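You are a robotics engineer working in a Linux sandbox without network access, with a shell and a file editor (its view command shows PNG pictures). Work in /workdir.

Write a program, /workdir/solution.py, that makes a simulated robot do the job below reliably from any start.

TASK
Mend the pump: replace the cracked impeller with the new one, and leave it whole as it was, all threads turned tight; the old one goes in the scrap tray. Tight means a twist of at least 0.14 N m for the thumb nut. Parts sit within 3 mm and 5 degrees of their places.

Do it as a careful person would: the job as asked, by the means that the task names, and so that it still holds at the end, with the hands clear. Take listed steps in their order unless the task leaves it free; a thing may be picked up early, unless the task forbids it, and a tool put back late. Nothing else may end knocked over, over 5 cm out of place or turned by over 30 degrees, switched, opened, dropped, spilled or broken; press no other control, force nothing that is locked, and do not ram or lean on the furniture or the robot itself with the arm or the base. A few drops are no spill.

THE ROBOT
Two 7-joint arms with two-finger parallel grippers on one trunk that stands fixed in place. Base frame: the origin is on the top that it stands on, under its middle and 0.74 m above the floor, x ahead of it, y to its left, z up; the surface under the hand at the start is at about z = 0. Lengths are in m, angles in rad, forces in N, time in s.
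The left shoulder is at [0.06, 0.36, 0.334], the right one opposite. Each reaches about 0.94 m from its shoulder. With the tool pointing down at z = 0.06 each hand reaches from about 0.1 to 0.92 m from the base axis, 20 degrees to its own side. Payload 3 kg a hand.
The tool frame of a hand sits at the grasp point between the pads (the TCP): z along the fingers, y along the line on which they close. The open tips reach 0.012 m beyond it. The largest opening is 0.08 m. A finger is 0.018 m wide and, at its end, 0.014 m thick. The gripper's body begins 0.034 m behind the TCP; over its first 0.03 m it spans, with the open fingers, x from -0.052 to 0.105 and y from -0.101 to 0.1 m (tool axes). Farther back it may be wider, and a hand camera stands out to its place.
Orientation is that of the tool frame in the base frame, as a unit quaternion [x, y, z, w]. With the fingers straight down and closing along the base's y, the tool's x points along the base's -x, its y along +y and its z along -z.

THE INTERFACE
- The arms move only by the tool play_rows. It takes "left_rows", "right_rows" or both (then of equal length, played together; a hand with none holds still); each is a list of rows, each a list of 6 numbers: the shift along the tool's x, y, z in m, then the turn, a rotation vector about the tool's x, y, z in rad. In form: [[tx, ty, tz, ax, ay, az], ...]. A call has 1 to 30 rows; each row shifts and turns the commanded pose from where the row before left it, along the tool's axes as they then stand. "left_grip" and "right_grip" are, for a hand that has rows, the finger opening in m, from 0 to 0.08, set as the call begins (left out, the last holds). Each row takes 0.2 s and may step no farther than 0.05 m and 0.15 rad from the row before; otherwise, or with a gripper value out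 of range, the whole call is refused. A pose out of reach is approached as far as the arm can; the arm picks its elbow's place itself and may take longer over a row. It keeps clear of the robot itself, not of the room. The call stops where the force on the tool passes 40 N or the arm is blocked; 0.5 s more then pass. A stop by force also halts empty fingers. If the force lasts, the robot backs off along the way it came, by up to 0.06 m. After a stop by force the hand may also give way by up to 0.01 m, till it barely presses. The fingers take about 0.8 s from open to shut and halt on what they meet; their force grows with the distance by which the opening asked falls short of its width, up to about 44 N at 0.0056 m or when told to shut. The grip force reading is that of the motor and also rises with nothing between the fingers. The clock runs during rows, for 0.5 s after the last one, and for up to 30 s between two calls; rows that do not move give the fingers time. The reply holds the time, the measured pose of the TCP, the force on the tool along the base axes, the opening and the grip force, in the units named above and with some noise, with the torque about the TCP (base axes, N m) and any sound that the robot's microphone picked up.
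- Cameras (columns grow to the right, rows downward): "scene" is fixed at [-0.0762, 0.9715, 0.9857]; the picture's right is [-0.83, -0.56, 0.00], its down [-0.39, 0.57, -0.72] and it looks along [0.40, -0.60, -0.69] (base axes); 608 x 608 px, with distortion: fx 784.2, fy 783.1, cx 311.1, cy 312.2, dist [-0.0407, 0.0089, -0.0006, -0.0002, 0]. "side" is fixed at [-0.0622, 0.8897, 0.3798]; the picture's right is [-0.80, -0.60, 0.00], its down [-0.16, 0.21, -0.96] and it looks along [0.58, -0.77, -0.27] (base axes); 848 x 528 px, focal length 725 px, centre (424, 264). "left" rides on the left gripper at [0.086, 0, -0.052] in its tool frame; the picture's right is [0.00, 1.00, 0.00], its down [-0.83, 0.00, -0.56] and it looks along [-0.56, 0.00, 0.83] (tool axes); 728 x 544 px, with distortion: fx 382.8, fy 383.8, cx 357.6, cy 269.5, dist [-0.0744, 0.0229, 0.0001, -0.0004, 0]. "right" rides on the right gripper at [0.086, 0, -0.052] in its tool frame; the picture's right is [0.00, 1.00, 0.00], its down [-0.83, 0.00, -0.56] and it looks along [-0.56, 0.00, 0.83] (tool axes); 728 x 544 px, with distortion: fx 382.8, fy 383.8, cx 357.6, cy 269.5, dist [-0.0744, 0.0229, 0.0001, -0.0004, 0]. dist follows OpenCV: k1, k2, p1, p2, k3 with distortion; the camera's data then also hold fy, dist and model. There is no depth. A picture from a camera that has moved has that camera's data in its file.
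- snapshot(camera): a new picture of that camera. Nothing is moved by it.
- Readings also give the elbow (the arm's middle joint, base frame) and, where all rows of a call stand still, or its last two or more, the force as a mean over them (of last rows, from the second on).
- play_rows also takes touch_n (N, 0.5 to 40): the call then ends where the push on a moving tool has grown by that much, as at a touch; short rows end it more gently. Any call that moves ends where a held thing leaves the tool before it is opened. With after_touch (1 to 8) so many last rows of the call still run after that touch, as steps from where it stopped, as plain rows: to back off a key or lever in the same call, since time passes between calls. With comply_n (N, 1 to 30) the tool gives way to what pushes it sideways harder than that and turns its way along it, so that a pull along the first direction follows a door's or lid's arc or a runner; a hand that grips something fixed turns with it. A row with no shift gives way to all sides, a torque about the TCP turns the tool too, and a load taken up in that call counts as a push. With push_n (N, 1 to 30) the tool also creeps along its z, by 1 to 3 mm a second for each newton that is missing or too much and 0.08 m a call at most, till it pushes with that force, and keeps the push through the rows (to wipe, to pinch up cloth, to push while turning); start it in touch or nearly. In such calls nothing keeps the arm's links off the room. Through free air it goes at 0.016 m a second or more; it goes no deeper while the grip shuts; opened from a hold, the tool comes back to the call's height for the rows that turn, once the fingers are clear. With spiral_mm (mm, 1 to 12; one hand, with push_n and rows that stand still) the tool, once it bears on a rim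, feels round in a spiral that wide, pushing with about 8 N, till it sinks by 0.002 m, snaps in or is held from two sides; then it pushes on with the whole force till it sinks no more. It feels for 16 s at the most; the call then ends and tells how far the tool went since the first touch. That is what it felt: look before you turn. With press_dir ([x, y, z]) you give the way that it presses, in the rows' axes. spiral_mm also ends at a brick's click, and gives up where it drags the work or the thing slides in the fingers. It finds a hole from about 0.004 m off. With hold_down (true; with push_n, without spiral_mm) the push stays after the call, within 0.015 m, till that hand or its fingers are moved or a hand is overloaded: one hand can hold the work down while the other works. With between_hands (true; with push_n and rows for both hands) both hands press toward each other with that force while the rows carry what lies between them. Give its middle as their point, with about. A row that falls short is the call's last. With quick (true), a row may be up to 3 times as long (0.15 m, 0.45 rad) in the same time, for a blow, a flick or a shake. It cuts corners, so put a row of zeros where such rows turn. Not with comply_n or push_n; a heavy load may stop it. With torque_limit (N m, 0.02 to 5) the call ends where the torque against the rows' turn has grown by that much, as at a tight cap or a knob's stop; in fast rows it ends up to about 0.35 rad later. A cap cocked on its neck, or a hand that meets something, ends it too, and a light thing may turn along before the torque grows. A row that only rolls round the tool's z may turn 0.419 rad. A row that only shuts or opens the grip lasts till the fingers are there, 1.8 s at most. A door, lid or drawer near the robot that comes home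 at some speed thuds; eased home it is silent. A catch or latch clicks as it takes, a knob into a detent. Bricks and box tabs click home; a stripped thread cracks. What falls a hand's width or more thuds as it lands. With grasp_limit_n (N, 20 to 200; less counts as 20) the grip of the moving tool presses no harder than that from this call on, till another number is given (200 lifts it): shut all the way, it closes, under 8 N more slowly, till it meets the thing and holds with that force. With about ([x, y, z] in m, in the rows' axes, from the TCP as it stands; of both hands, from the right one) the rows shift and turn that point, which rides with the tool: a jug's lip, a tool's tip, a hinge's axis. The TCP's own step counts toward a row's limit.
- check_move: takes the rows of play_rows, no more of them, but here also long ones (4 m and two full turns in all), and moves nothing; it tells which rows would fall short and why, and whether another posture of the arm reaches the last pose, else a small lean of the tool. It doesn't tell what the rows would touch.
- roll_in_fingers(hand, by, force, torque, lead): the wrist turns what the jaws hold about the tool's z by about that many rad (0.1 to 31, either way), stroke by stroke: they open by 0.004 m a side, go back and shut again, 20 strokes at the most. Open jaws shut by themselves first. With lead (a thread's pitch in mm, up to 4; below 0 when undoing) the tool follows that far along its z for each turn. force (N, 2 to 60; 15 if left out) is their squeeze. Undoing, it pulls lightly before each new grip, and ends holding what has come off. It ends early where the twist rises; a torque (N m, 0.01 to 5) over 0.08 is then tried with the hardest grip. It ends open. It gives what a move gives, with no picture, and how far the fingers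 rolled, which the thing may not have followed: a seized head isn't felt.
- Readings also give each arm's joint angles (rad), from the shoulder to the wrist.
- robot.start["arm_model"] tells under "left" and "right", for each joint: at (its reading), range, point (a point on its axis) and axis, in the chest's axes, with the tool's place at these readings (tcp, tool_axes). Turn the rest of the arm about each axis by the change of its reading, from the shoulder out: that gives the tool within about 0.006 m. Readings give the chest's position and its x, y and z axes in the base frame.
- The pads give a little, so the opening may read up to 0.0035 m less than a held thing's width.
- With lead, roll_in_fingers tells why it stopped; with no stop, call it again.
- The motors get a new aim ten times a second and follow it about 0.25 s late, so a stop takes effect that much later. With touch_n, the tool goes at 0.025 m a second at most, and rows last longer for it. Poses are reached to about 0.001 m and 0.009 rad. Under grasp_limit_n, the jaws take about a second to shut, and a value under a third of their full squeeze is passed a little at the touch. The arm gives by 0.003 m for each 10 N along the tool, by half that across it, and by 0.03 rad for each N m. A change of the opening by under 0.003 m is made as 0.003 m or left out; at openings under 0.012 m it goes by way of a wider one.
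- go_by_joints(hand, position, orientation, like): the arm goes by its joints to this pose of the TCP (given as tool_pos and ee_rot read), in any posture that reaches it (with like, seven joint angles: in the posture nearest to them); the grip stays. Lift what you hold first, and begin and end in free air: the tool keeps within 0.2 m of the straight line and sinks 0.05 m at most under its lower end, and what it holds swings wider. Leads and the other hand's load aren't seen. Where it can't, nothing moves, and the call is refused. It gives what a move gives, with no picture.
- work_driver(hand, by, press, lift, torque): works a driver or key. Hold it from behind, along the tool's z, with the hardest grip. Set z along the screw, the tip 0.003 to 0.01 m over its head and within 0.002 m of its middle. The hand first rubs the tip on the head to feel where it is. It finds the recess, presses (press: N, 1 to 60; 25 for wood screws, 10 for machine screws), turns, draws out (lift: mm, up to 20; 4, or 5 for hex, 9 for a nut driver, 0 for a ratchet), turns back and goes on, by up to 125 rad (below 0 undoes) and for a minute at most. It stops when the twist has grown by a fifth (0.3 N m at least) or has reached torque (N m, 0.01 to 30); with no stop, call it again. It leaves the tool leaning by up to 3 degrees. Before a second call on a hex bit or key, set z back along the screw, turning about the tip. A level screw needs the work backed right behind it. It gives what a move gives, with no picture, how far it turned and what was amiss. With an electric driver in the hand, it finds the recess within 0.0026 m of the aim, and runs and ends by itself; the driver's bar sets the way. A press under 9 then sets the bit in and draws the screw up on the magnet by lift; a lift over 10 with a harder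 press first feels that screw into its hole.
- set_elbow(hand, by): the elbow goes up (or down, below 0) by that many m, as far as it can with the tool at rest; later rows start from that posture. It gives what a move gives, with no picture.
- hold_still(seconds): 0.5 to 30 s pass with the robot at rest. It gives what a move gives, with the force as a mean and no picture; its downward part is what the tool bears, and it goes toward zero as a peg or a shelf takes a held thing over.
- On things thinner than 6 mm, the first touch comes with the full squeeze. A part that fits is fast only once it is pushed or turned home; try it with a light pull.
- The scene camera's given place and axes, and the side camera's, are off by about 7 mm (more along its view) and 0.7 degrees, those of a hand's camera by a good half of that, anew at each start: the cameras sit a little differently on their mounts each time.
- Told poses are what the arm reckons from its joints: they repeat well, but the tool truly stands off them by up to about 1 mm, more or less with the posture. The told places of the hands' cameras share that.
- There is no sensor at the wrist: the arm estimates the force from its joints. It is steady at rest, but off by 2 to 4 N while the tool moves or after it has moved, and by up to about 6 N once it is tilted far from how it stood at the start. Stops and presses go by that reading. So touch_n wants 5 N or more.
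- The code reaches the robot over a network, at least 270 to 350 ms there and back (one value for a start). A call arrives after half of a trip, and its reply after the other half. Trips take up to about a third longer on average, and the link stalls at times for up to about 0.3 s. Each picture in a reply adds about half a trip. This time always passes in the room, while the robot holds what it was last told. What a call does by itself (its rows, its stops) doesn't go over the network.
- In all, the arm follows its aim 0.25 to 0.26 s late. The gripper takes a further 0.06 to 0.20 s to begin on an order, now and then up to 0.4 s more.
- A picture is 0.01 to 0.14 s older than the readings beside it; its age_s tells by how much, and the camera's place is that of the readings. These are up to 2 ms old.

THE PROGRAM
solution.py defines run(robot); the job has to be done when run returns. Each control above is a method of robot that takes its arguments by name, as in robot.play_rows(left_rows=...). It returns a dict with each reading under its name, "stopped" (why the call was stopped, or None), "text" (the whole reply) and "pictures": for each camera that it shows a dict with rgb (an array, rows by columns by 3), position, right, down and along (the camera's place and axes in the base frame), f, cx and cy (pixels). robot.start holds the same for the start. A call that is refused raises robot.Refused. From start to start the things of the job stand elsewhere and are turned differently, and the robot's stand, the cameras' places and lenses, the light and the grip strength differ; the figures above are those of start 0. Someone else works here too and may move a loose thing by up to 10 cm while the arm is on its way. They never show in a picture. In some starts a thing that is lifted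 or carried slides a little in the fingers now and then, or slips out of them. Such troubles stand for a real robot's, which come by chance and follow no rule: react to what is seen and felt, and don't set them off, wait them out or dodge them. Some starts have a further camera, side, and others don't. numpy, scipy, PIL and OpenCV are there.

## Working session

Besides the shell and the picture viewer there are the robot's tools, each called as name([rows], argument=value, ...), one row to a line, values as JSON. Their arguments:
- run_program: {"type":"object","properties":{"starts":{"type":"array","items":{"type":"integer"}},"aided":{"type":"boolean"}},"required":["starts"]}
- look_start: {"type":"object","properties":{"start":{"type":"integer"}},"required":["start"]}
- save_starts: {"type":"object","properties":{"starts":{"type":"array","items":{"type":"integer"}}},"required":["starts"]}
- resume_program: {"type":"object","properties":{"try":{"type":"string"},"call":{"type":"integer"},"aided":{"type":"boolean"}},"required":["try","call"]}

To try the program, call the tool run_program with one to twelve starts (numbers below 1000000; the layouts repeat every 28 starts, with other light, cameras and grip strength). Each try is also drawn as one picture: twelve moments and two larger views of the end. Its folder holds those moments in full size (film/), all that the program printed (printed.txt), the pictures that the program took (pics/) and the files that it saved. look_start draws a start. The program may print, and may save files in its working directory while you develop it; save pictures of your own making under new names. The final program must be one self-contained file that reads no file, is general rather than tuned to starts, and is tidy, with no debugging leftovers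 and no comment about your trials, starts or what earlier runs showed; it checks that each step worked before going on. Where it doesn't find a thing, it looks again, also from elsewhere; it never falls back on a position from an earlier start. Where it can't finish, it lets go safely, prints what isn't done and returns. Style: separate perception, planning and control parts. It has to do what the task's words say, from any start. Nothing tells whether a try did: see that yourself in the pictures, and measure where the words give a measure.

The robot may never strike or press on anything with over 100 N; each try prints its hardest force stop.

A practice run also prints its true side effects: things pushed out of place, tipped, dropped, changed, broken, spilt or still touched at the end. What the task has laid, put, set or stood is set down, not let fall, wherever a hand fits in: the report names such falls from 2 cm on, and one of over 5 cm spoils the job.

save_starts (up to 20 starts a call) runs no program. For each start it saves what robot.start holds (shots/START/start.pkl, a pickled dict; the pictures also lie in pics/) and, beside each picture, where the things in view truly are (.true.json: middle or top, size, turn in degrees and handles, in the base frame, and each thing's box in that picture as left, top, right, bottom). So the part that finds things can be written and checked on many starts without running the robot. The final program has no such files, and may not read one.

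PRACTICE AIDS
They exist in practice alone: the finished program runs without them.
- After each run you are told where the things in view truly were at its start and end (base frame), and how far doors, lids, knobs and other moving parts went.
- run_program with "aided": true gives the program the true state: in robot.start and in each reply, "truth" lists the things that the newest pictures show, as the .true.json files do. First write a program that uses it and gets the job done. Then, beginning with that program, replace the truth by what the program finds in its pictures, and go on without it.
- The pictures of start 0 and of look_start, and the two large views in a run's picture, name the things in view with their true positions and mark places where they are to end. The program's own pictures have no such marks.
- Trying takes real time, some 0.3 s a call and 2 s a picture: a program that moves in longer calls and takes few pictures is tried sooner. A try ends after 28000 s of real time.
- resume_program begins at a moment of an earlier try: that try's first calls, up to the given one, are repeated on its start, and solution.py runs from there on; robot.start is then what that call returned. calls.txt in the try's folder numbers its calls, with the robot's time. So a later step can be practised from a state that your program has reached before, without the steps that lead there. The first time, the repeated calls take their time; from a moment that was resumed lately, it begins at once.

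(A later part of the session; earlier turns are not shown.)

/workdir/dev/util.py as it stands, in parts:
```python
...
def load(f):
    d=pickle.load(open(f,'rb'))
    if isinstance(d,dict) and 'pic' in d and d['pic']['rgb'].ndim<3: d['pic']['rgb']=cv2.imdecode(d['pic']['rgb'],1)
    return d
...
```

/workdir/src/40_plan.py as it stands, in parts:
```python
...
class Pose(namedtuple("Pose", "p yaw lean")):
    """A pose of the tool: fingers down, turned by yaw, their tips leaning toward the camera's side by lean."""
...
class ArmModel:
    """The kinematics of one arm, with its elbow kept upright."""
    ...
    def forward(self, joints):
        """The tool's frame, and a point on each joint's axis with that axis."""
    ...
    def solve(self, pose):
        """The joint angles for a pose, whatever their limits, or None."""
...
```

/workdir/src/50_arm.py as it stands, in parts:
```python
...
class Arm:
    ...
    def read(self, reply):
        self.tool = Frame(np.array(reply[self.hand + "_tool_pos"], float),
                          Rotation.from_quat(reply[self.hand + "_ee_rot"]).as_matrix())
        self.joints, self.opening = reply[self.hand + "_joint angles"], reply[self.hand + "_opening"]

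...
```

```bash
cd /workdir; cat > dev/refus.py <<'E'
exec(open('/workdir/dev/util.py').read())
st=load('/workdir/shots/0/start.pkl'); M={h:ArmModel(st,h) for h in ('left','right')}
np.set_printoptions(precision=2,suppress=True,linewidth=250)
for f in sorted(glob.glob('/workdir/runs/0[23]*/log.pkl')):
    L=pickle.load(open(f,'rb'))
    for a,b in zip(L,L[1:]):
        if b['n']-a['n']>1 and 'goal' in a:
            h=a['hand']; g=Pose(*a['goal']); q=M[h].solve(g)
            if q is None: print(f[14:-8],a['n'],h,g,'noIK'); continue
            P=M[h].forward(q)[1]; o=M['left' if h=='right' else 'right']
            cur=[e for e in L if e['n']<=a['n'] and h+'_tool_pos' in e['r']][-1]['r']
            print(f[14:-8],a['n'],h[0],'from',np.array(cur[h+'_tool_pos']),np.array(cur[h+'_joint angles']),'to',g.p,'y%.2f l%.2f'%g[1:],'q',q,'wrist',P[5],'elb',P[3])
print(M['left'].limits.T)
E
python dev/refus.py
```

```text
020_start17 237 l from [ 0.18 -0.14  0.15] [ 1.32  0.26  0.02  2.23 -0.01  0.8   0.01] to [ 0.35 -0.33  0.15] y-3.14 l0.15 q [ 1.2   0.81  0.    1.35 -0.17  0.94 -1.84] wrist [ 0.29 -0.25  0.35] elb [0.16 0.09 0.49]
020_start17 239 l from [ 0.18 -0.14  0.16] [ 1.32  0.23  0.02  2.23 -0.01  0.83  0.01] to [ 0.22 -0.31  0.13] y-2.51 l0.15 q [ 1.36  0.71  0.    1.55 -0.17  0.94 -1.05] wrist [ 0.19 -0.24  0.34] elb [0.12 0.1  0.52]
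020_start17 241 l from [ 0.18 -0.14  0.16] [ 1.32  0.23  0.02  2.23 -0.01  0.83  0.01] to [ 0.22 -0.31  0.13] y-2.51 l0.15 q [ 1.36  0.71  0.    1.55 -0.17  0.94 -1.05] wrist [ 0.19 -0.24  0.34] elb [0.12 0.1  0.52]
020_start17 243 l from [ 0.18 -0.14  0.16] [ 1.32  0.23  0.02  2.23 -0.01  0.83  0.01] to [ 0.22 -0.31  0.13] y-2.51 l0.15 q [ 1.36  0.71  0.    1.55 -0.17  0.94 -1.05] wrist [ 0.19 -0.24  0.34] elb [0.12 0.1  0.52]
020_start17 245 l from [ 0.18 -0.14  0.16] [ 1.32  0.23  0.02  2.23 -0.01  0.83  0.01] to [ 0.22 -0.31  0.13] y-2.51 l0.15 q [ 1.36  0.71  0.    1.55 -0.17  0.94 -1.05] wrist [ 0.19 -0.24  0.34] elb [0.12 0.1  0.52]
020_start17 247 l from [ 0.18 -0.14  0.16] [ 1.32  0.23  0.02  2.23 -0.01  0.83  0.01] to [ 0.22 -0.31  0.13] y-2.51 l0.15 q [ 1.36  0.71  0.    1.55 -0.17  0.94 -1.05] wrist [ 0.19 -0.24  0.34] elb [0.12 0.1  0.52]
020_start17 249 l from [ 0.18 -0.14  0.16] [ 1.32  0.23  0.02  2.23 -0.01  0.83  0.01] to [ 0.22 -0.31  0.13] y-2.51 l0.15 q [ 1.36  0.71  0.    1.55 -0.17  0.94 -1.05] wrist [ 0.19 -0.24  0.34] elb [0.12 0.1  0.52]
020_start17 251 l from [ 0.18 -0.14  0.16] [ 1.32  0.23  0.02  2.23 -0.01  0.83  0.01] to [ 0.22 -0.31  0.13] y-2.51 l0.15 q [ 1.36  0.71  0.    1.55 -0.17  0.94 -1.05] wrist [ 0.19 -0.24  0.34] elb [0.12 0.1  0.52]
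020_start17 253 l from [ 0.18 -0.14  0.16] [ 1.32  0.23  0.02  2.23 -0.01  0.83  0.01] to [ 0.22 -0.31  0.13] y-2.51 l0.15 q [ 1.36  0.71  0.    1.55 -0.17  0.94 -1.05] wrist [ 0.19 -0.24  0.34] elb [0.12 0.1  0.52]
020_start17 255 l from [ 0.18 -0.14  0.16] [ 1.32  0.23  0.02  2.23 -0.01  0.83  0.01] to [ 0.22 -0.31  0.13] y-2.51 l0.15 q [ 1.36  0.71  0.    1.55 -0.17  0.94 -1.05] wrist [ 0.19 -0.24  0.34] elb [0.12 0.1  0.52]
020_start17 257 l from [ 0.18 -0.14  0.16] [ 1.32  0.23  0.02  2.23 -0.01  0.83  0.01] to [ 0.22 -0.31  0.13] y-2.51 l0.15 q [ 1.36  0.71  0.    1.55 -0.17  0.94 -1.05] wrist [ 0.19 -0.24  0.34] elb [0.12 0.1  0.52]
022_start24 238 l from [ 0.15 -0.07  0.14] [ 1.26  0.03  0.09  2.61  0.    0.5  -1.97] to [ 0.3  -0.34  0.14] y-0.46 l-0.00 q [ 1.24  0.81  0.    1.34 -0.    0.99  0.79] wrist [ 0.27 -0.26  0.35] elb [0.15 0.09 0.49]
022_start26 369 r from [0.22 0.07 0.13] [ 1.37  0.1  -0.15  2.55  0.04  0.49 -0.74] to [0.28 0.26 0.15] y1.23 l0.45 q [1.23 0.86 0.   1.19 0.   1.55 0.  ] wrist [0.28 0.27 0.38] elb [ 0.16 -0.08  0.48]
022_start5 260 r from [0.26 0.23 0.12] [ 1.21  0.52  0.04  1.93 -0.02  0.7  -0.38] to [0.28 0.28 0.15] y1.24 l0.45 q [ 1.24  0.95  0.    1.02  0.    1.62 -0.  ] wrist [0.28 0.29 0.38] elb [ 0.16 -0.07  0.45]
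022_start5 263 r from [0.26 0.23 0.15] [ 1.2   0.45  0.04  1.92 -0.02  0.76 -0.38] to [0.28 0.28 0.15] y1.24 l0.45 q [ 1.24  0.95  0.    1.02  0.    1.62 -0.  ] wrist [0.28 0.29 0.38] elb [ 0.16 -0.07  0.45]
023_start11 254 r from [0.36 0.03 0.36] [ 0.88 -0.24  0.04  2.28 -0.03  0.98  0.28] to [0.28 0.42 0.07] y1.30 l-0.25 q [ 1.3   1.06  0.    1.16  0.    0.67 -0.  ] wrist [0.24 0.29 0.25] elb [ 0.15 -0.06  0.42]
023_start11 261 r from [0.36 0.03 0.36] [ 0.88 -0.24  0.03  2.28  0.03  0.98 -0.16] to [0.28 0.42 0.1 ] y2.08 l-0.25 q [ 1.27  1.06  0.    1.06  0.24  0.87 -0.96] wrist [0.27 0.3  0.29] elb [ 0.15 -0.06  0.42]
023_start12 253 r from [ 0.37 -0.01  0.36] [ 0.8  -0.28  0.04  2.29  0.01  1.14  0.01] to [0.29 0.32 0.07] y1.64 l0.00 q [ 1.25  0.86  0.    1.46  0.    0.82 -0.39] wrist [0.26 0.24 0.28] elb [ 0.15 -0.08  0.48]
023_start14 252 r from [0.36 0.02 0.38] [ 0.89 -0.18  0.03  2.15 -0.07  1.22 -1.08] to [0.28 0.4  0.11] y4.04 l0.15 q [ 1.3   0.97  0.    1.17 -0.08  0.86 -2.69] wrist [0.24 0.29 0.31] elb [ 0.14 -0.06  0.45]
023_start14 259 r from [0.36 0.02 0.38] [ 0.9  -0.18  0.03  2.15 -0.07  1.22 -1.09] to [0.28 0.4  0.11] y4.04 l0.15 q [ 1.3   0.97  0.    1.18 -0.08  0.86 -2.69] wrist [0.24 0.29 0.31] elb [ 0.14 -0.06  0.45]
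023_start14 266 r from [0.36 0.03 0.38] [ 0.89 -0.18  0.04  2.14 -0.07  1.22 -1.08] to [0.28 0.4  0.11] y4.04 l0.15 q [ 1.3   0.97  0.    1.18 -0.08  0.86 -2.69] wrist [0.24 0.29 0.31] elb [ 0.14 -0.06  0.45]
023_start14 273 r from [0.36 0.03 0.38] [ 0.89 -0.18  0.04  2.15 -0.07  1.22 -1.09] to [0.28 0.4  0.11] y4.04 l0.15 q [ 1.3   0.97  0.    1.18 -0.08  0.86 -2.69] wrist [0.24 0.29 0.31] elb [ 0.14 -0.06  0.45]
023_start14 280 r from [0.36 0.02 0.38] [ 0.9  -0.18  0.02  2.15 -0.07  1.22 -1.08] to [0.28 0.4  0.11] y4.04 l0.15 q [ 1.3   0.97  0.    1.18 -0.08  0.86 -2.69] wrist [0.24 0.29 0.31] elb [ 0.14 -0.06  0.45]
023_start14 287 r from [0.36 0.02 0.38] [ 0.9  -0.18  0.03  2.15 -0.07  1.22 -1.09] to [0.28 0.4  0.11] y4.04 l0.15 q [ 1.3   0.97  0.    1.17 -0.08  0.86 -2.69] wrist [0.24 0.29 0.31] elb [ 0.14 -0.06  0.45]
023_start14 294 r from [0.36 0.03 0.38] [ 0.88 -0.18  0.04  2.15 -0.06  1.22 -1.09] to [0.28 0.4  0.11] y4.04 l0.15 q [ 1.3   0.97  0.    1.17 -0.08  0.86 -2.69] wrist [0.24 0.29 0.31] elb [ 0.14 -0.06  0.45]
023_start14 301 r from [0.36 0.03 0.38] [ 0.88 -0.18  0.04  2.14 -0.06  1.22 -1.09] to [0.28 0.4  0.11] y4.04 l0.15 q [ 1.3   0.97  0.    1.18 -0.08  0.86 -2.69] wrist [0.24 0.29 0.31] elb [ 0.14 -0.06  0.45]
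023_start2 253 r from [0.37 0.03 0.37] [ 0.89 -0.17  0.03  2.17 -0.07  1.18 -1.08] to [0.28 0.4  0.11] y4.03 l0.15 q [ 1.29  0.98  0.    1.15 -0.08  0.88 -2.69] wrist [0.25 0.29 0.31] elb [ 0.14 -0.06  0.44]
023_start2 260 r from [0.37 0.03 0.36] [ 0.88 -0.16  0.04  2.16 -0.07  1.18 -1.08] to [0.28 0.4  0.11] y4.03 l0.15 q [ 1.29  0.98  0.    1.15 -0.08  0.87 -2.69] wrist [0.25 0.29 0.31] elb [ 0.14 -0.06  0.44]
023_start2 267 r from [0.37 0.03 0.36] [ 0.88 -0.17  0.04  2.17 -0.07  1.18 -1.08] to [0.28 0.4  0.11] y4.03 l0.15 q [ 1.29  0.98  0.    1.15 -0.08  0.88 -2.69] wrist [0.25 0.29 0.31] elb [ 0.14 -0.06  0.44]
023_start2 274 r from [0.37 0.03 0.36] [ 0.88 -0.16  0.04  2.16 -0.07  1.18 -1.08] to [0.28 0.4  0.11] y4.03 l0.15 q [ 1.29  0.98  0.    1.15 -0.08  0.87 -2.69] wrist [0.25 0.29 0.31] elb [ 0.14 -0.06  0.44]
023_start2 281 r from [0.37 0.03 0.36] [ 0.89 -0.17  0.03  2.17 -0.07  1.18 -1.09] to [0.28 0.4  0.11] y4.03 l0.15 q [ 1.29  0.98  0.    1.15 -0.08  0.88 -2.69] wrist [0.25 0.29 0.31] elb [ 0.14 -0.06  0.44]
023_start2 288 r from [0.37 0.03 0.36] [ 0.88 -0.17  0.04  2.17 -0.07  1.18 -1.08] to [0.28 0.4  0.11] y4.03 l0.15 q [ 1.29  0.98  0.    1.15 -0.08  0.88 -2.69] wrist [0.25 0.29 0.31] elb [ 0.14 -0.06  0.44]
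023_start2 295 r from [0.37 0.03 0.36] [ 0.9  -0.17  0.02  2.17 -0.07  1.18 -1.08] to [0.28 0.4  0.11] y4.03 l0.15 q [ 1.29  0.98  0.    1.15 -0.08  0.88 -2.69] wrist [0.25 0.29 0.31] elb [ 0.14 -0.06  0.44]
023_start2 302 r from [0.37 0.03 0.36] [ 0.87 -0.16  0.04  2.16 -0.07  1.18 -1.08] to [0.28 0.4  0.11] y4.03 l0.15 q [ 1.29  0.98  0.    1.15 -0.08  0.88 -2.69] wrist [0.25 0.29 0.31] elb [ 0.14 -0.06  0.44]
023_start26 256 r from [0.38 0.01 0.36] [ 0.83 -0.19  0.02  2.2   0.    1.14  0.03] to [0.32 0.37 0.07] y1.63 l0.00 q [ 1.23  1.07  0.    1.07  0.    1.   -0.39] wrist [0.29 0.29 0.28] elb [ 0.16 -0.06  0.41]
023_start26 263 r from [0.38 0.01 0.37] [ 0.79 -0.17  0.02  2.16  0.13  1.19  1.11] to [0.32 0.37 0.1 ] y-0.73 l0.25 q [1.19 0.96 0.   1.22 0.3  0.9  1.74] wrist [0.31 0.26 0.3 ] elb [ 0.17 -0.08  0.45]
023_start26 270 r from [0.38 0.01 0.37] [ 0.77 -0.17  0.04  2.16  0.13  1.2   1.11] to [0.32 0.37 0.1 ] y-0.73 l0.25 q [1.19 0.96 0.   1.22 0.3  0.9  1.74] wrist [0.31 0.26 0.3 ] elb [ 0.17 -0.08  0.45]
023_start4 255 r from [0.37 0.02 0.36] [ 0.84 -0.2   0.04  2.21  0.01  1.13  0.23] to [0.29 0.38 0.07] y1.27 l0.00 q [1.27 1.09 0.   1.03 0.   1.02 0.  ] wrist [0.27 0.3  0.28] elb [ 0.16 -0.06  0.41]
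023_start4 262 r from [0.37 0.02 0.36] [ 0.85 -0.2   0.03  2.21  0.01  1.13 -0.16] to [0.29 0.38 0.07] y2.05 l0.00 q [ 1.27  1.09  0.    1.03  0.    1.02 -0.79] wrist [0.27 0.3  0.28] elb [ 0.16 -0.06  0.41]
023_start4 269 r from [0.37 0.02 0.36] [ 0.87 -0.2   0.01  2.21 -0.    1.13  0.82] to [0.29 0.38 0.11] y0.09 l0.00 q [1.27 1.01 0.   1.06 0.   1.07 1.18] wrist [0.27 0.3  0.32] elb [ 0.15 -0.06  0.43]
023_start4 276 r from [0.37 0.02 0.36] [ 0.87 -0.2   0.01  2.21 -0.    1.13  0.82] to [0.29 0.38 0.11] y0.09 l0.00 q [1.27 1.01 0.   1.05 0.   1.07 1.18] wrist [0.27 0.3  0.32] elb [ 0.15 -0.06  0.43]
023_start4 283 r from [0.37 0.02 0.36] [ 0.84 -0.2   0.04  2.21  0.01  1.14  0.23] to [0.29 0.38 0.07] y1.27 l0.00 q [1.27 1.09 0.   1.03 0.   1.02 0.  ] wrist [0.27 0.3  0.28] elb [ 0.16 -0.06  0.41]
023_start4 290 r from [0.37 0.02 0.36] [ 0.85 -0.2   0.03  2.21  0.01  1.14 -0.16] to [0.29 0.38 0.07] y2.05 l0.00 q [ 1.27  1.09  0.    1.03  0.    1.02 -0.79] wrist [0.27 0.3  0.28] elb [ 0.16 -0.06  0.41]
023_start4 297 r from [0.37 0.02 0.36] [ 0.87 -0.2   0.01  2.21 -0.    1.13  0.82] to [0.29 0.38 0.11] y0.09 l0.00 q [1.27 1.01 0.   1.06 0.   1.07 1.18] wrist [0.27 0.3  0.32] elb [ 0.15 -0.06  0.43]
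023_start4 304 r from [0.37 0.02 0.36] [ 0.87 -0.2   0.01  2.21 -0.    1.13  0.82] to [0.29 0.38 0.11] y0.09 l0.00 q [1.27 1.01 0.   1.06 0.   1.07 1.18] wrist [0.27 0.3  0.32] elb [ 0.15 -0.06  0.43]
024_start3 12 r from [0.27 0.22 0.15] [ 1.18  0.45  0.04  1.95 -0.03  0.75  0.02] to [0.3  0.3  0.15] y1.22 l0.00 q [1.22 0.67 0.   1.58 0.   0.9  0.  ] wrist [0.27 0.21 0.36] elb [ 0.15 -0.12  0.53]
024_start3 15 r from [0.23 0.24 0.15] [ 1.31  0.45 -0.01  1.95  0.01  0.75 -0.01] to [0.25 0.31 0.15] y1.30 l0.00 q [1.3  0.67 0.   1.58 0.   0.9  0.  ] wrist [0.22 0.23 0.36] elb [ 0.13 -0.11  0.53]
024_start3 24 r from [0.27 0.22 0.15] [ 1.19  0.45  0.03  1.95 -0.02  0.74  0.02] to [0.3  0.3  0.15] y1.22 l0.00 q [1.22 0.67 0.   1.58 0.   0.9  0.  ] wrist [0.27 0.21 0.36] elb [ 0.15 -0.12  0.53]
024_start3 27 r from [0.23 0.24 0.15] [ 1.31  0.45 -0.01  1.95  0.01  0.74 -0.01] to [0.25 0.31 0.15] y1.30 l0.00 q [1.3  0.67 0.   1.58 0.   0.9  0.  ] wrist [0.22 0.23 0.36] elb [ 0.13 -0.11  0.53]
024_start3 37 r from [0.3  0.3  0.15] [ 1.22  0.67  0.    1.57  0.    0.9  -0.  ] to [0.33 0.37 0.15] y1.22 l0.00 q [1.22 0.98 0.   1.02 0.   1.14 0.  ] wrist [0.3  0.29 0.36] elb [ 0.17 -0.07  0.44]
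024_start3 40 r from [0.23 0.24 0.15] [ 1.31  0.45 -0.01  1.95  0.    0.75 -0.  ] to [0.25 0.31 0.15] y1.30 l0.00 q [1.3  0.67 0.   1.58 0.   0.9  0.  ] wrist [0.22 0.23 0.36] elb [ 0.13 -0.11  0.53]
024_start3 49 r from [0.27 0.22 0.15] [ 1.19  0.45  0.03  1.95 -0.02  0.74  0.02] to [0.3  0.3  0.15] y1.22 l0.00 q [1.22 0.67 0.   1.58 0.   0.9  0.  ] wrist [0.27 0.21 0.36] elb [ 0.15 -0.12  0.53]
024_start3 51 r from [0.36 0.06 0.36] [ 1.01 -0.11 -0.06  2.12 -0.01  1.12  0.  ] to [0.23 0.24 0.15] y1.30 l0.00 q [1.3  0.45 0.   1.95 0.   0.74 0.  ] wrist [0.2  0.15 0.36] elb [ 0.12 -0.16  0.58]
025_start30 292 r from [ 0.45 -0.35  0.66] [ 0.04 -0.35 -0.01  1.58 -0.    1.91 -0.  ] to [0.13 0.16 0.35] y-0.52 l0.00 q [ 1.44 -0.09  0.    2.12  0.    1.12  1.96] wrist [0.12 0.07 0.56] elb [ 0.07 -0.31  0.66]
025_start43 263 r from [0.35 0.32 0.09] [ 1.01  0.92  0.23  1.32 -0.22  0.93  0.1 ] to [0.21 0.07 0.14] y1.23 l-0.00 q [ 1.23  0.09  0.    2.55  0.    0.49 -0.  ] wrist [ 0.18 -0.01  0.34] elb [ 0.1  -0.25  0.64]
025_start54 257 r from [0.38 0.01 0.36] [ 0.78 -0.16  0.03  2.16  0.13  1.2   1.11] to [0.32 0.37 0.1 ] y-0.73 l0.25 q [1.19 0.96 0.   1.22 0.3  0.9  1.74] wrist [0.31 0.26 0.3 ] elb [ 0.17 -0.08  0.45]
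026_start28 299 r from [0.16 0.17 0.09] [ 1.37  0.39  0.02  2.25 -0.02  0.51  0.01] to [0.16 0.18 0.07] y3.74 l0.45 q [ 1.36  0.45  0.    2.25 -1.24  0.32 -1.21] wrist [0.15 0.08 0.27] elb [ 0.1  -0.15  0.58]
026_start40 309 r from [ 0.45 -0.35  0.66] [ 0.04 -0.35 -0.01  1.58 -0.    1.92  0.01] to [0.14 0.16 0.36] y4.96 l0.00 q [ 1.42 -0.08  0.    2.11  0.    1.12 -3.53] wrist [0.12 0.07 0.56] elb [ 0.07 -0.3   0.66]
026_start51 305 r from [0.17 0.2  0.13] [ 1.36  0.37  0.01  2.15 -0.01  0.62  0.01] to [0.05 0.1  0.17] y1.59 l0.25 q [1.59 0.13 0.   2.34 0.   0.93 0.  ] wrist [0.05 0.07 0.39] elb [ 0.06 -0.24  0.64]
026_start58 312 r from [ 0.45 -0.35  0.66] [ 0.06 -0.35 -0.02  1.58 -0.01  1.92  0.01] to [0.12 0.16 0.36] y-0.52 l0.00 q [ 1.45 -0.1   0.    2.13  0.    1.12  1.96] wrist [0.11 0.07 0.56] elb [ 0.07 -0.31  0.66]
030_start0 317 r from [ 0.45 -0.35  0.66] [ 0.03 -0.35 -0.    1.58  0.    1.92 -0.  ] to [0.15 0.17 0.36] y0.22 l0.00 q [ 1.4  -0.06  0.    2.08  0.    1.12  1.18] wrist [0.14 0.08 0.56] elb [ 0.07 -0.3   0.65]
030_start15 291 r from [ 0.24 -0.36  0.07] [-0.09  0.02  0.01  2.94  0.18  0.88  0.05] to [ 0.32 -0.22  0.07] y3.63 l-0.55 q [ 0.49  0.16  0.    2.66  0.    0.87 -3.14] wrist [ 0.35 -0.2   0.29] elb [ 0.18 -0.3   0.63]
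030_start15 293 r from [ 0.24 -0.36  0.12] [-0.1  -0.18  0.    2.96  0.15  1.06  0.08] to [ 0.36 -0.11  0.06] y2.28 l-0.55 q [ 0.57  0.26  0.    2.58  1.01  0.66 -2.63] wrist [ 0.36 -0.17  0.28] elb [ 0.2  -0.27  0.62]
030_start3 478 r from [0.25 0.22 0.14] [ 1.24  0.41 -0.02  2.33 -0.15 -0.16  0.13] to [0.29 0.21 0.14] y3.54 l0.85 q [ 1.26  0.43  0.    2.12 -1.63  0.61 -0.84] wrist [0.21 0.11 0.32] elb [ 0.12 -0.16  0.59]
030_start3 480 r from [0.26 0.22 0.16] [ 1.21  0.35  0.    2.35 -0.16 -0.11  0.13] to [0.3  0.25 0.05] y3.55 l0.85 q [ 1.26  0.7   0.    1.9  -1.7   0.61 -0.76] wrist [0.22 0.15 0.24] elb [ 0.14 -0.11  0.52]
031_start11 446 r from [ 0.45 -0.35  0.66] [ 0.04 -0.35 -0.01  1.58  0.    1.92  0.  ] to [0.24 0.21 0.39] y2.06 l0.00 q [ 1.27  0.11  0.    1.79  0.    1.25 -0.79] wrist [0.21 0.12 0.6 ] elb [ 0.09 -0.25  0.64]
031_start11 453 r from [ 0.45 -0.35  0.66] [ 0.04 -0.35 -0.01  1.58  0.    1.92  0.  ] to [0.24 0.21 0.39] y2.09 l0.00 q [ 1.27  0.11  0.    1.79  0.    1.25 -0.83] wrist [0.21 0.12 0.6 ] elb [ 0.09 -0.25  0.64]
031_start11 468 r from [0.24 0.2  0.12] [ 1.2   0.43  0.06  2.06 -0.04  0.65 -0.77] to [0.29 0.27 0.12] y3.96 l0.85 q [ 1.19  0.56  0.    1.92 -2.06  0.31 -0.81] wrist [0.26 0.14 0.31] elb [ 0.15 -0.14  0.56]
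031_start26 542 l from [0.32 0.21 0.09] [ 0.34  0.05  0.05  2.74  0.43  0.84 -2.85] to [0.31 0.17 0.09] y1.32 l0.85 q [0.32 0.05 0.   2.87 1.44 0.86 0.31] wrist [0.31 0.28 0.29] elb [0.15 0.33 0.65]
031_start5 379 l from [ 0.09 -0.15  0.09] [ 1.47  0.32  0.03  2.36 -0.03  0.46  0.02] to [ 0.04 -0.15  0.09] y-1.61 l0.00 q [ 1.61  0.32  0.    2.36 -0.    0.46 -0.  ] wrist [ 0.04 -0.06  0.3 ] elb [0.05 0.18 0.61]
031_start5 384 l from [ 0.09 -0.15  0.09] [ 1.46  0.32  0.04  2.36 -0.04  0.46  0.03] to [ 0.04 -0.14  0.17] y-1.61 l0.00 q [ 1.61  0.11  0.    2.39  0.    0.64 -0.  ] wrist [ 0.04 -0.05  0.38] elb [0.06 0.24 0.64]
031_start9 432 l from [ 0.2  -0.17  0.21] [ 1.23  0.27  0.1   2.   -0.09  1.12 -3.31] to [ 0.18 -0.17  0.21] y-3.31 l0.85 q [ 1.54  0.17  0.    2.29 -1.18  0.92 -0.9 ] wrist [ 0.08 -0.08  0.39] elb [0.06 0.23 0.63]
031_start9 434 l from [ 0.2  -0.17  0.21] [ 1.23  0.27  0.1   2.   -0.09  1.12 -3.31] to [ 0.18 -0.17  0.21] y-3.31 l0.85 q [ 1.53  0.17  0.    2.29 -1.18  0.92 -0.89] wrist [ 0.08 -0.08  0.38] elb [0.06 0.22 0.63]
031_start9 436 l from [ 0.2  -0.17  0.21] [ 1.23  0.27  0.1   2.   -0.09  1.12 -3.31] to [ 0.18 -0.17  0.21] y-3.31 l0.85 q [ 1.53  0.17  0.    2.29 -1.18  0.92 -0.89] wrist [ 0.08 -0.08  0.38] elb [0.06 0.22 0.63]
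031_start9 438 l from [ 0.2  -0.17  0.21] [ 1.23  0.27  0.1   2.   -0.09  1.12 -3.31] to [ 0.18 -0.17  0.21] y-3.31 l0.85 q [ 1.53  0.17  0.    2.29 -1.18  0.92 -0.89] wrist [ 0.08 -0.08  0.38] elb [0.06 0.22 0.63]
031_start9 440 l from [ 0.2  -0.17  0.21] [ 1.23  0.27  0.1   2.   -0.09  1.12 -3.31] to [ 0.18 -0.17  0.21] y-3.31 l0.85 q [ 1.53  0.17  0.    2.29 -1.18  0.92 -0.89] wrist [ 0.08 -0.08  0.38] elb [0.06 0.22 0.63]
031_start9 442 l from [ 0.2  -0.17  0.21] [ 1.23  0.27  0.1   2.   -0.09  1.12 -3.31] to [ 0.18 -0.17  0.21] y-3.31 l0.85 q [ 1.53  0.17  0.    2.29 -1.18  0.92 -0.89] wrist [ 0.08 -0.08  0.38] elb [0.06 0.22 0.63]
031_start9 444 l from [ 0.2  -0.17  0.21] [ 1.23  0.27  0.1   2.   -0.09  1.12 -3.31] to [ 0.18 -0.17  0.21] y-3.31 l0.85 q [ 1.53  0.17  0.    2.29 -1.18  0.92 -0.89] wrist [ 0.08 -0.08  0.38] elb [0.06 0.22 0.63]
031_start9 446 l from [ 0.2  -0.17  0.21] [ 1.23  0.27  0.1   2.   -0.09  1.12 -3.31] to [ 0.18 -0.17  0.21] y-3.31 l0.85 q [ 1.53  0.17  0.    2.29 -1.18  0.92 -0.89] wrist [ 0.08 -0.08  0.38] elb [0.06 0.22 0.63]
031_start9 448 l from [ 0.2  -0.17  0.21] [ 1.23  0.27  0.1   2.   -0.09  1.12 -3.31] to [ 0.18 -0.17  0.21] y-3.31 l0.85 q [ 1.53  0.17  0.    2.29 -1.18  0.92 -0.89] wrist [ 0.08 -0.08  0.38] elb [0.06 0.22 0.63]
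031_start9 450 l from [ 0.2  -0.17  0.21] [ 1.23  0.27  0.1   2.   -0.09  1.12 -3.31] to [ 0.18 -0.17  0.21] y-3.31 l0.85 q [ 1.53  0.17  0.    2.29 -1.18  0.92 -0.89] wrist [ 0.08 -0.08  0.38] elb [0.06 0.22 0.63]
031_start9 452 l from [ 0.2  -0.17  0.21] [ 1.23  0.27  0.1   2.   -0.09  1.12 -3.31] to [ 0.18 -0.17  0.21] y-3.31 l0.85 q [ 1.53  0.17  0.    2.29 -1.18  0.92 -0.89] wrist [ 0.08 -0.08  0.38] elb [0.06 0.22 0.63]
031_start9 454 l from [ 0.2  -0.17  0.21] [ 1.23  0.27  0.1   2.   -0.09  1.12 -3.31] to [ 0.18 -0.17  0.21] y-3.31 l0.85 q [ 1.53  0.17  0.    2.29 -1.18  0.92 -0.89] wrist [ 0.08 -0.08  0.38] elb [0.06 0.22 0.63]
[[-2.86 -1.73 -2.86  0.1  -2.86 -0.58 -3.65]
 [ 2.86  1.73  2.86  3.04  2.86  3.12  2.08]]
```

```bash
cd /workdir && ls && wc -l src/*.py && cat dev/build.sh && cat src/10_head.py
```

```text
__pycache__
dev
old
pics
runs
shots
solution.py
src
start0
tab.py
  129 src/10_head.py
  265 src/20_camera.py
  231 src/30_pump.py
  366 src/40_plan.py
  174 src/50_arm.py
  452 src/60_job.py
 1617 total
#!/bin/bash
# build.sh final | build.sh dev [stop-step-prefix] [extra.py]
cd /workdir
cat src/[1-6]*.py > solution.py
if [ "$1" = dev ]; then echo "STOP = '$2'" >> solution.py; cat dev/harness.py >> solution.py; [ -n "$3" ] && cat $3 >> solution.py; fi
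python -m py_compile solution.py && wc -l solution.py
"""Mend the drain pump: open it, swap the cracked impeller for the new one, and close it tight."""
from collections import namedtuple
from functools import partial
from itertools import islice

import cv2
import numpy as np
from scipy.spatial.transform import Rotation

# ======================================================================================================================
# Geometry
# ======================================================================================================================

UP = np.array([0.0, 0.0, 1.0])


def wrap(angle, period=2 * np.pi):
    return (angle + period / 2) % period - period / 2


def level(angle):
    """The level unit vector (or vectors) of that bearing."""
    return np.stack([np.cos(angle), np.sin(angle), np.zeros_like(angle, dtype=float)], -1)


def rotation(vector):
    return cv2.Rodrigues(np.asarray(vector, float))[0]


def rotation_vector(matrix):
    return cv2.Rodrigues(matrix)[0].ravel()


def apart(a, b):
    """The distance seen from above."""
    return np.linalg.norm(np.asarray(a)[..., :2] - np.asarray(b)[..., :2], axis=-1)


def at_height(point, z):
    return np.array([point[0], point[1], z])


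class Frame(namedtuple("Frame", "p axes")):
    """A place with an orientation. A thing's frame lies in the middle of its foot, with z up along its axis."""

    @property
    def yaw(self):
        return np.arctan2(self.axes[1, 0] - self.axes[0, 1], self.axes[0, 0] + self.axes[1, 1])

    @property
    def tilt(self):
        return np.arccos(np.clip(self.axes[2, 2], -1, 1))

    def point(self, local):
        return self.p + np.asarray(local, float) @ self.axes.T

    def local(self, point):
        return (point - self.p) @ self.axes

    def carry(self, inner):
        """The frame that stands at inner as seen from this one."""
        return Frame(self.point(inner.p), self.axes @ inner.axes)

    def relative(self, other):
        """The other frame as seen from this one."""
        return Frame(self.local(other.p), self.axes.T @ other.axes)

    def nudged(self, values, basis):
        """Shifted along the axes of basis and turned about them."""
        return basis.carry(Frame(values[:3], rotation(values[3:6]))).carry(basis.relative(self))


def upright(p, yaw=0.0):
    return Frame(np.array(p, float), rotation(UP * yaw))


def cylinder(radius, low, high, centre=np.zeros(3), count=24):
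    """The corners of an upright cylinder."""
    rim = centre + radius * level(np.linspace(0, 2 * np.pi, count, endpoint=False))
    return np.vstack([rim + UP * low, rim + UP * high])


def lattice(xs, ys, zs):
    return np.stack(np.meshgrid(xs, ys, zs), -1).reshape(-1, 3).astype(float)


# ======================================================================================================================
# The things of the job (m, rad)
# ======================================================================================================================

PLATE_SIZE, PLATE_TOP = np.array([0.1904, 0.1403]), 0.0087
TRAY_SIZE, TRAY_FLOOR, TRAY_RIM = np.array([0.15, 0.12]), 0.004, 0.020
LEAFLET_WIDTH, LEAFLET_DEPTH, LEAFLET_HEIGHT, LEAFLET_SLOPE = 0.42, 0.193, 0.265, 1.0

STUD_ANGLES = np.radians([90, 210, 330])            # from the outlet's direction
STUDS = 0.046 * level(STUD_ANGLES)
STUD_TOP, THREAD_TOP, NUT_SEAT, PITCH = 0.093, 0.090, 0.084, 0.001
SHAFT_TOP, IMPELLER_SEAT, HOUSING_SEAT = 0.068, 0.057, 0.054
TABLE_HUE = np.array([0.23, -0.27])                 # log(red / green), log(blue / green)
TIGHT = 0.14                                        # N m

# pieces: convex bodies. marks: circles on its upper side and its foot, as (middle, radius, sign of the step in
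# brightness going outward). tilts: the angles at which it can lie when tipped. turns: how many ways round it looks the
# same (0 for any). grip: the TCP's height over its foot when it is held. width: what the fingers read then.
# opening: how far they open for it.
Part = namedtuple("Part", "name colour pieces marks tilts turns radius height grip width opening")

KNURL, COLLAR = cylinder(0.0096, 0.003, 0.014), cylinder(0.0075, 0, 0.003)
NUT = Part("thumb nut", "dark", [KNURL, COLLAR], [(UP * 0.014, 0.0032, 1), (UP * 0, 0.0032, 1), (UP * 0, 0.0075, -1)],
           tilts=(0.87, np.pi / 2, np.pi), turns=0, radius=0.010, height=0.014, grip=0.015, width=0.0183, opening=0.028)
NEW_IMPELLER = Part("new impeller", "white",
                    [cylinder(0.0072, 0, 0.0201), lattice([-0.022, 0.022], [-0.00125, 0.00125], [0, 0.012]),
                     lattice([-0.00125, 0.00125], [-0.022, 0.022], [0, 0.012])], [(UP * 0.0201, 0.0072, 0)],
                    tilts=(np.pi / 2, 2.39, np.pi), turns=4, radius=0.022, height=0.021, grip=0.0252, width=0.0127, opening=0.026)
OLD_IMPELLER = NEW_IMPELLER._replace(name="cracked impeller", colour="tan")
HOUSING = Part("housing", "grey",
               [cylinder(0.035, 0, 0.0295, count=40), cylinder(0.0162, 0.030, 0.0535),
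                cylinder(0.0098, 0.025, 0.0637)[:, ::-1] + [0, 0.0184, 0.0162],
                *(cylinder(0.008, 0, 0.030, stud) for stud in STUDS)],
               [(UP * 0.054, 0.0128, 1), *((stud + UP * 0.030, 0.0033, 1) for stud in STUDS)],
               tilts=(), turns=1, radius=0.068, height=0.054, grip=0.047, width=0.0314, opening=0.046)


def fingers(opening):
    """The two fingers as convex bodies in the tool frame."""
    tip = lattice([-0.009, 0.009], [0.0, 0.015], [-0.010, 0.011])
    stem = np.vstack([lattice([-0.010, 0.010], [0.007, 0.017], [-0.008]),
                      lattice([-0.014, 0.014], [0.020, 0.044], [-0.036])])
    return [(piece + [0, opening / 2, 0]) * [1, side, 1] for piece in (tip, stem) for side in (1, -1)]
```

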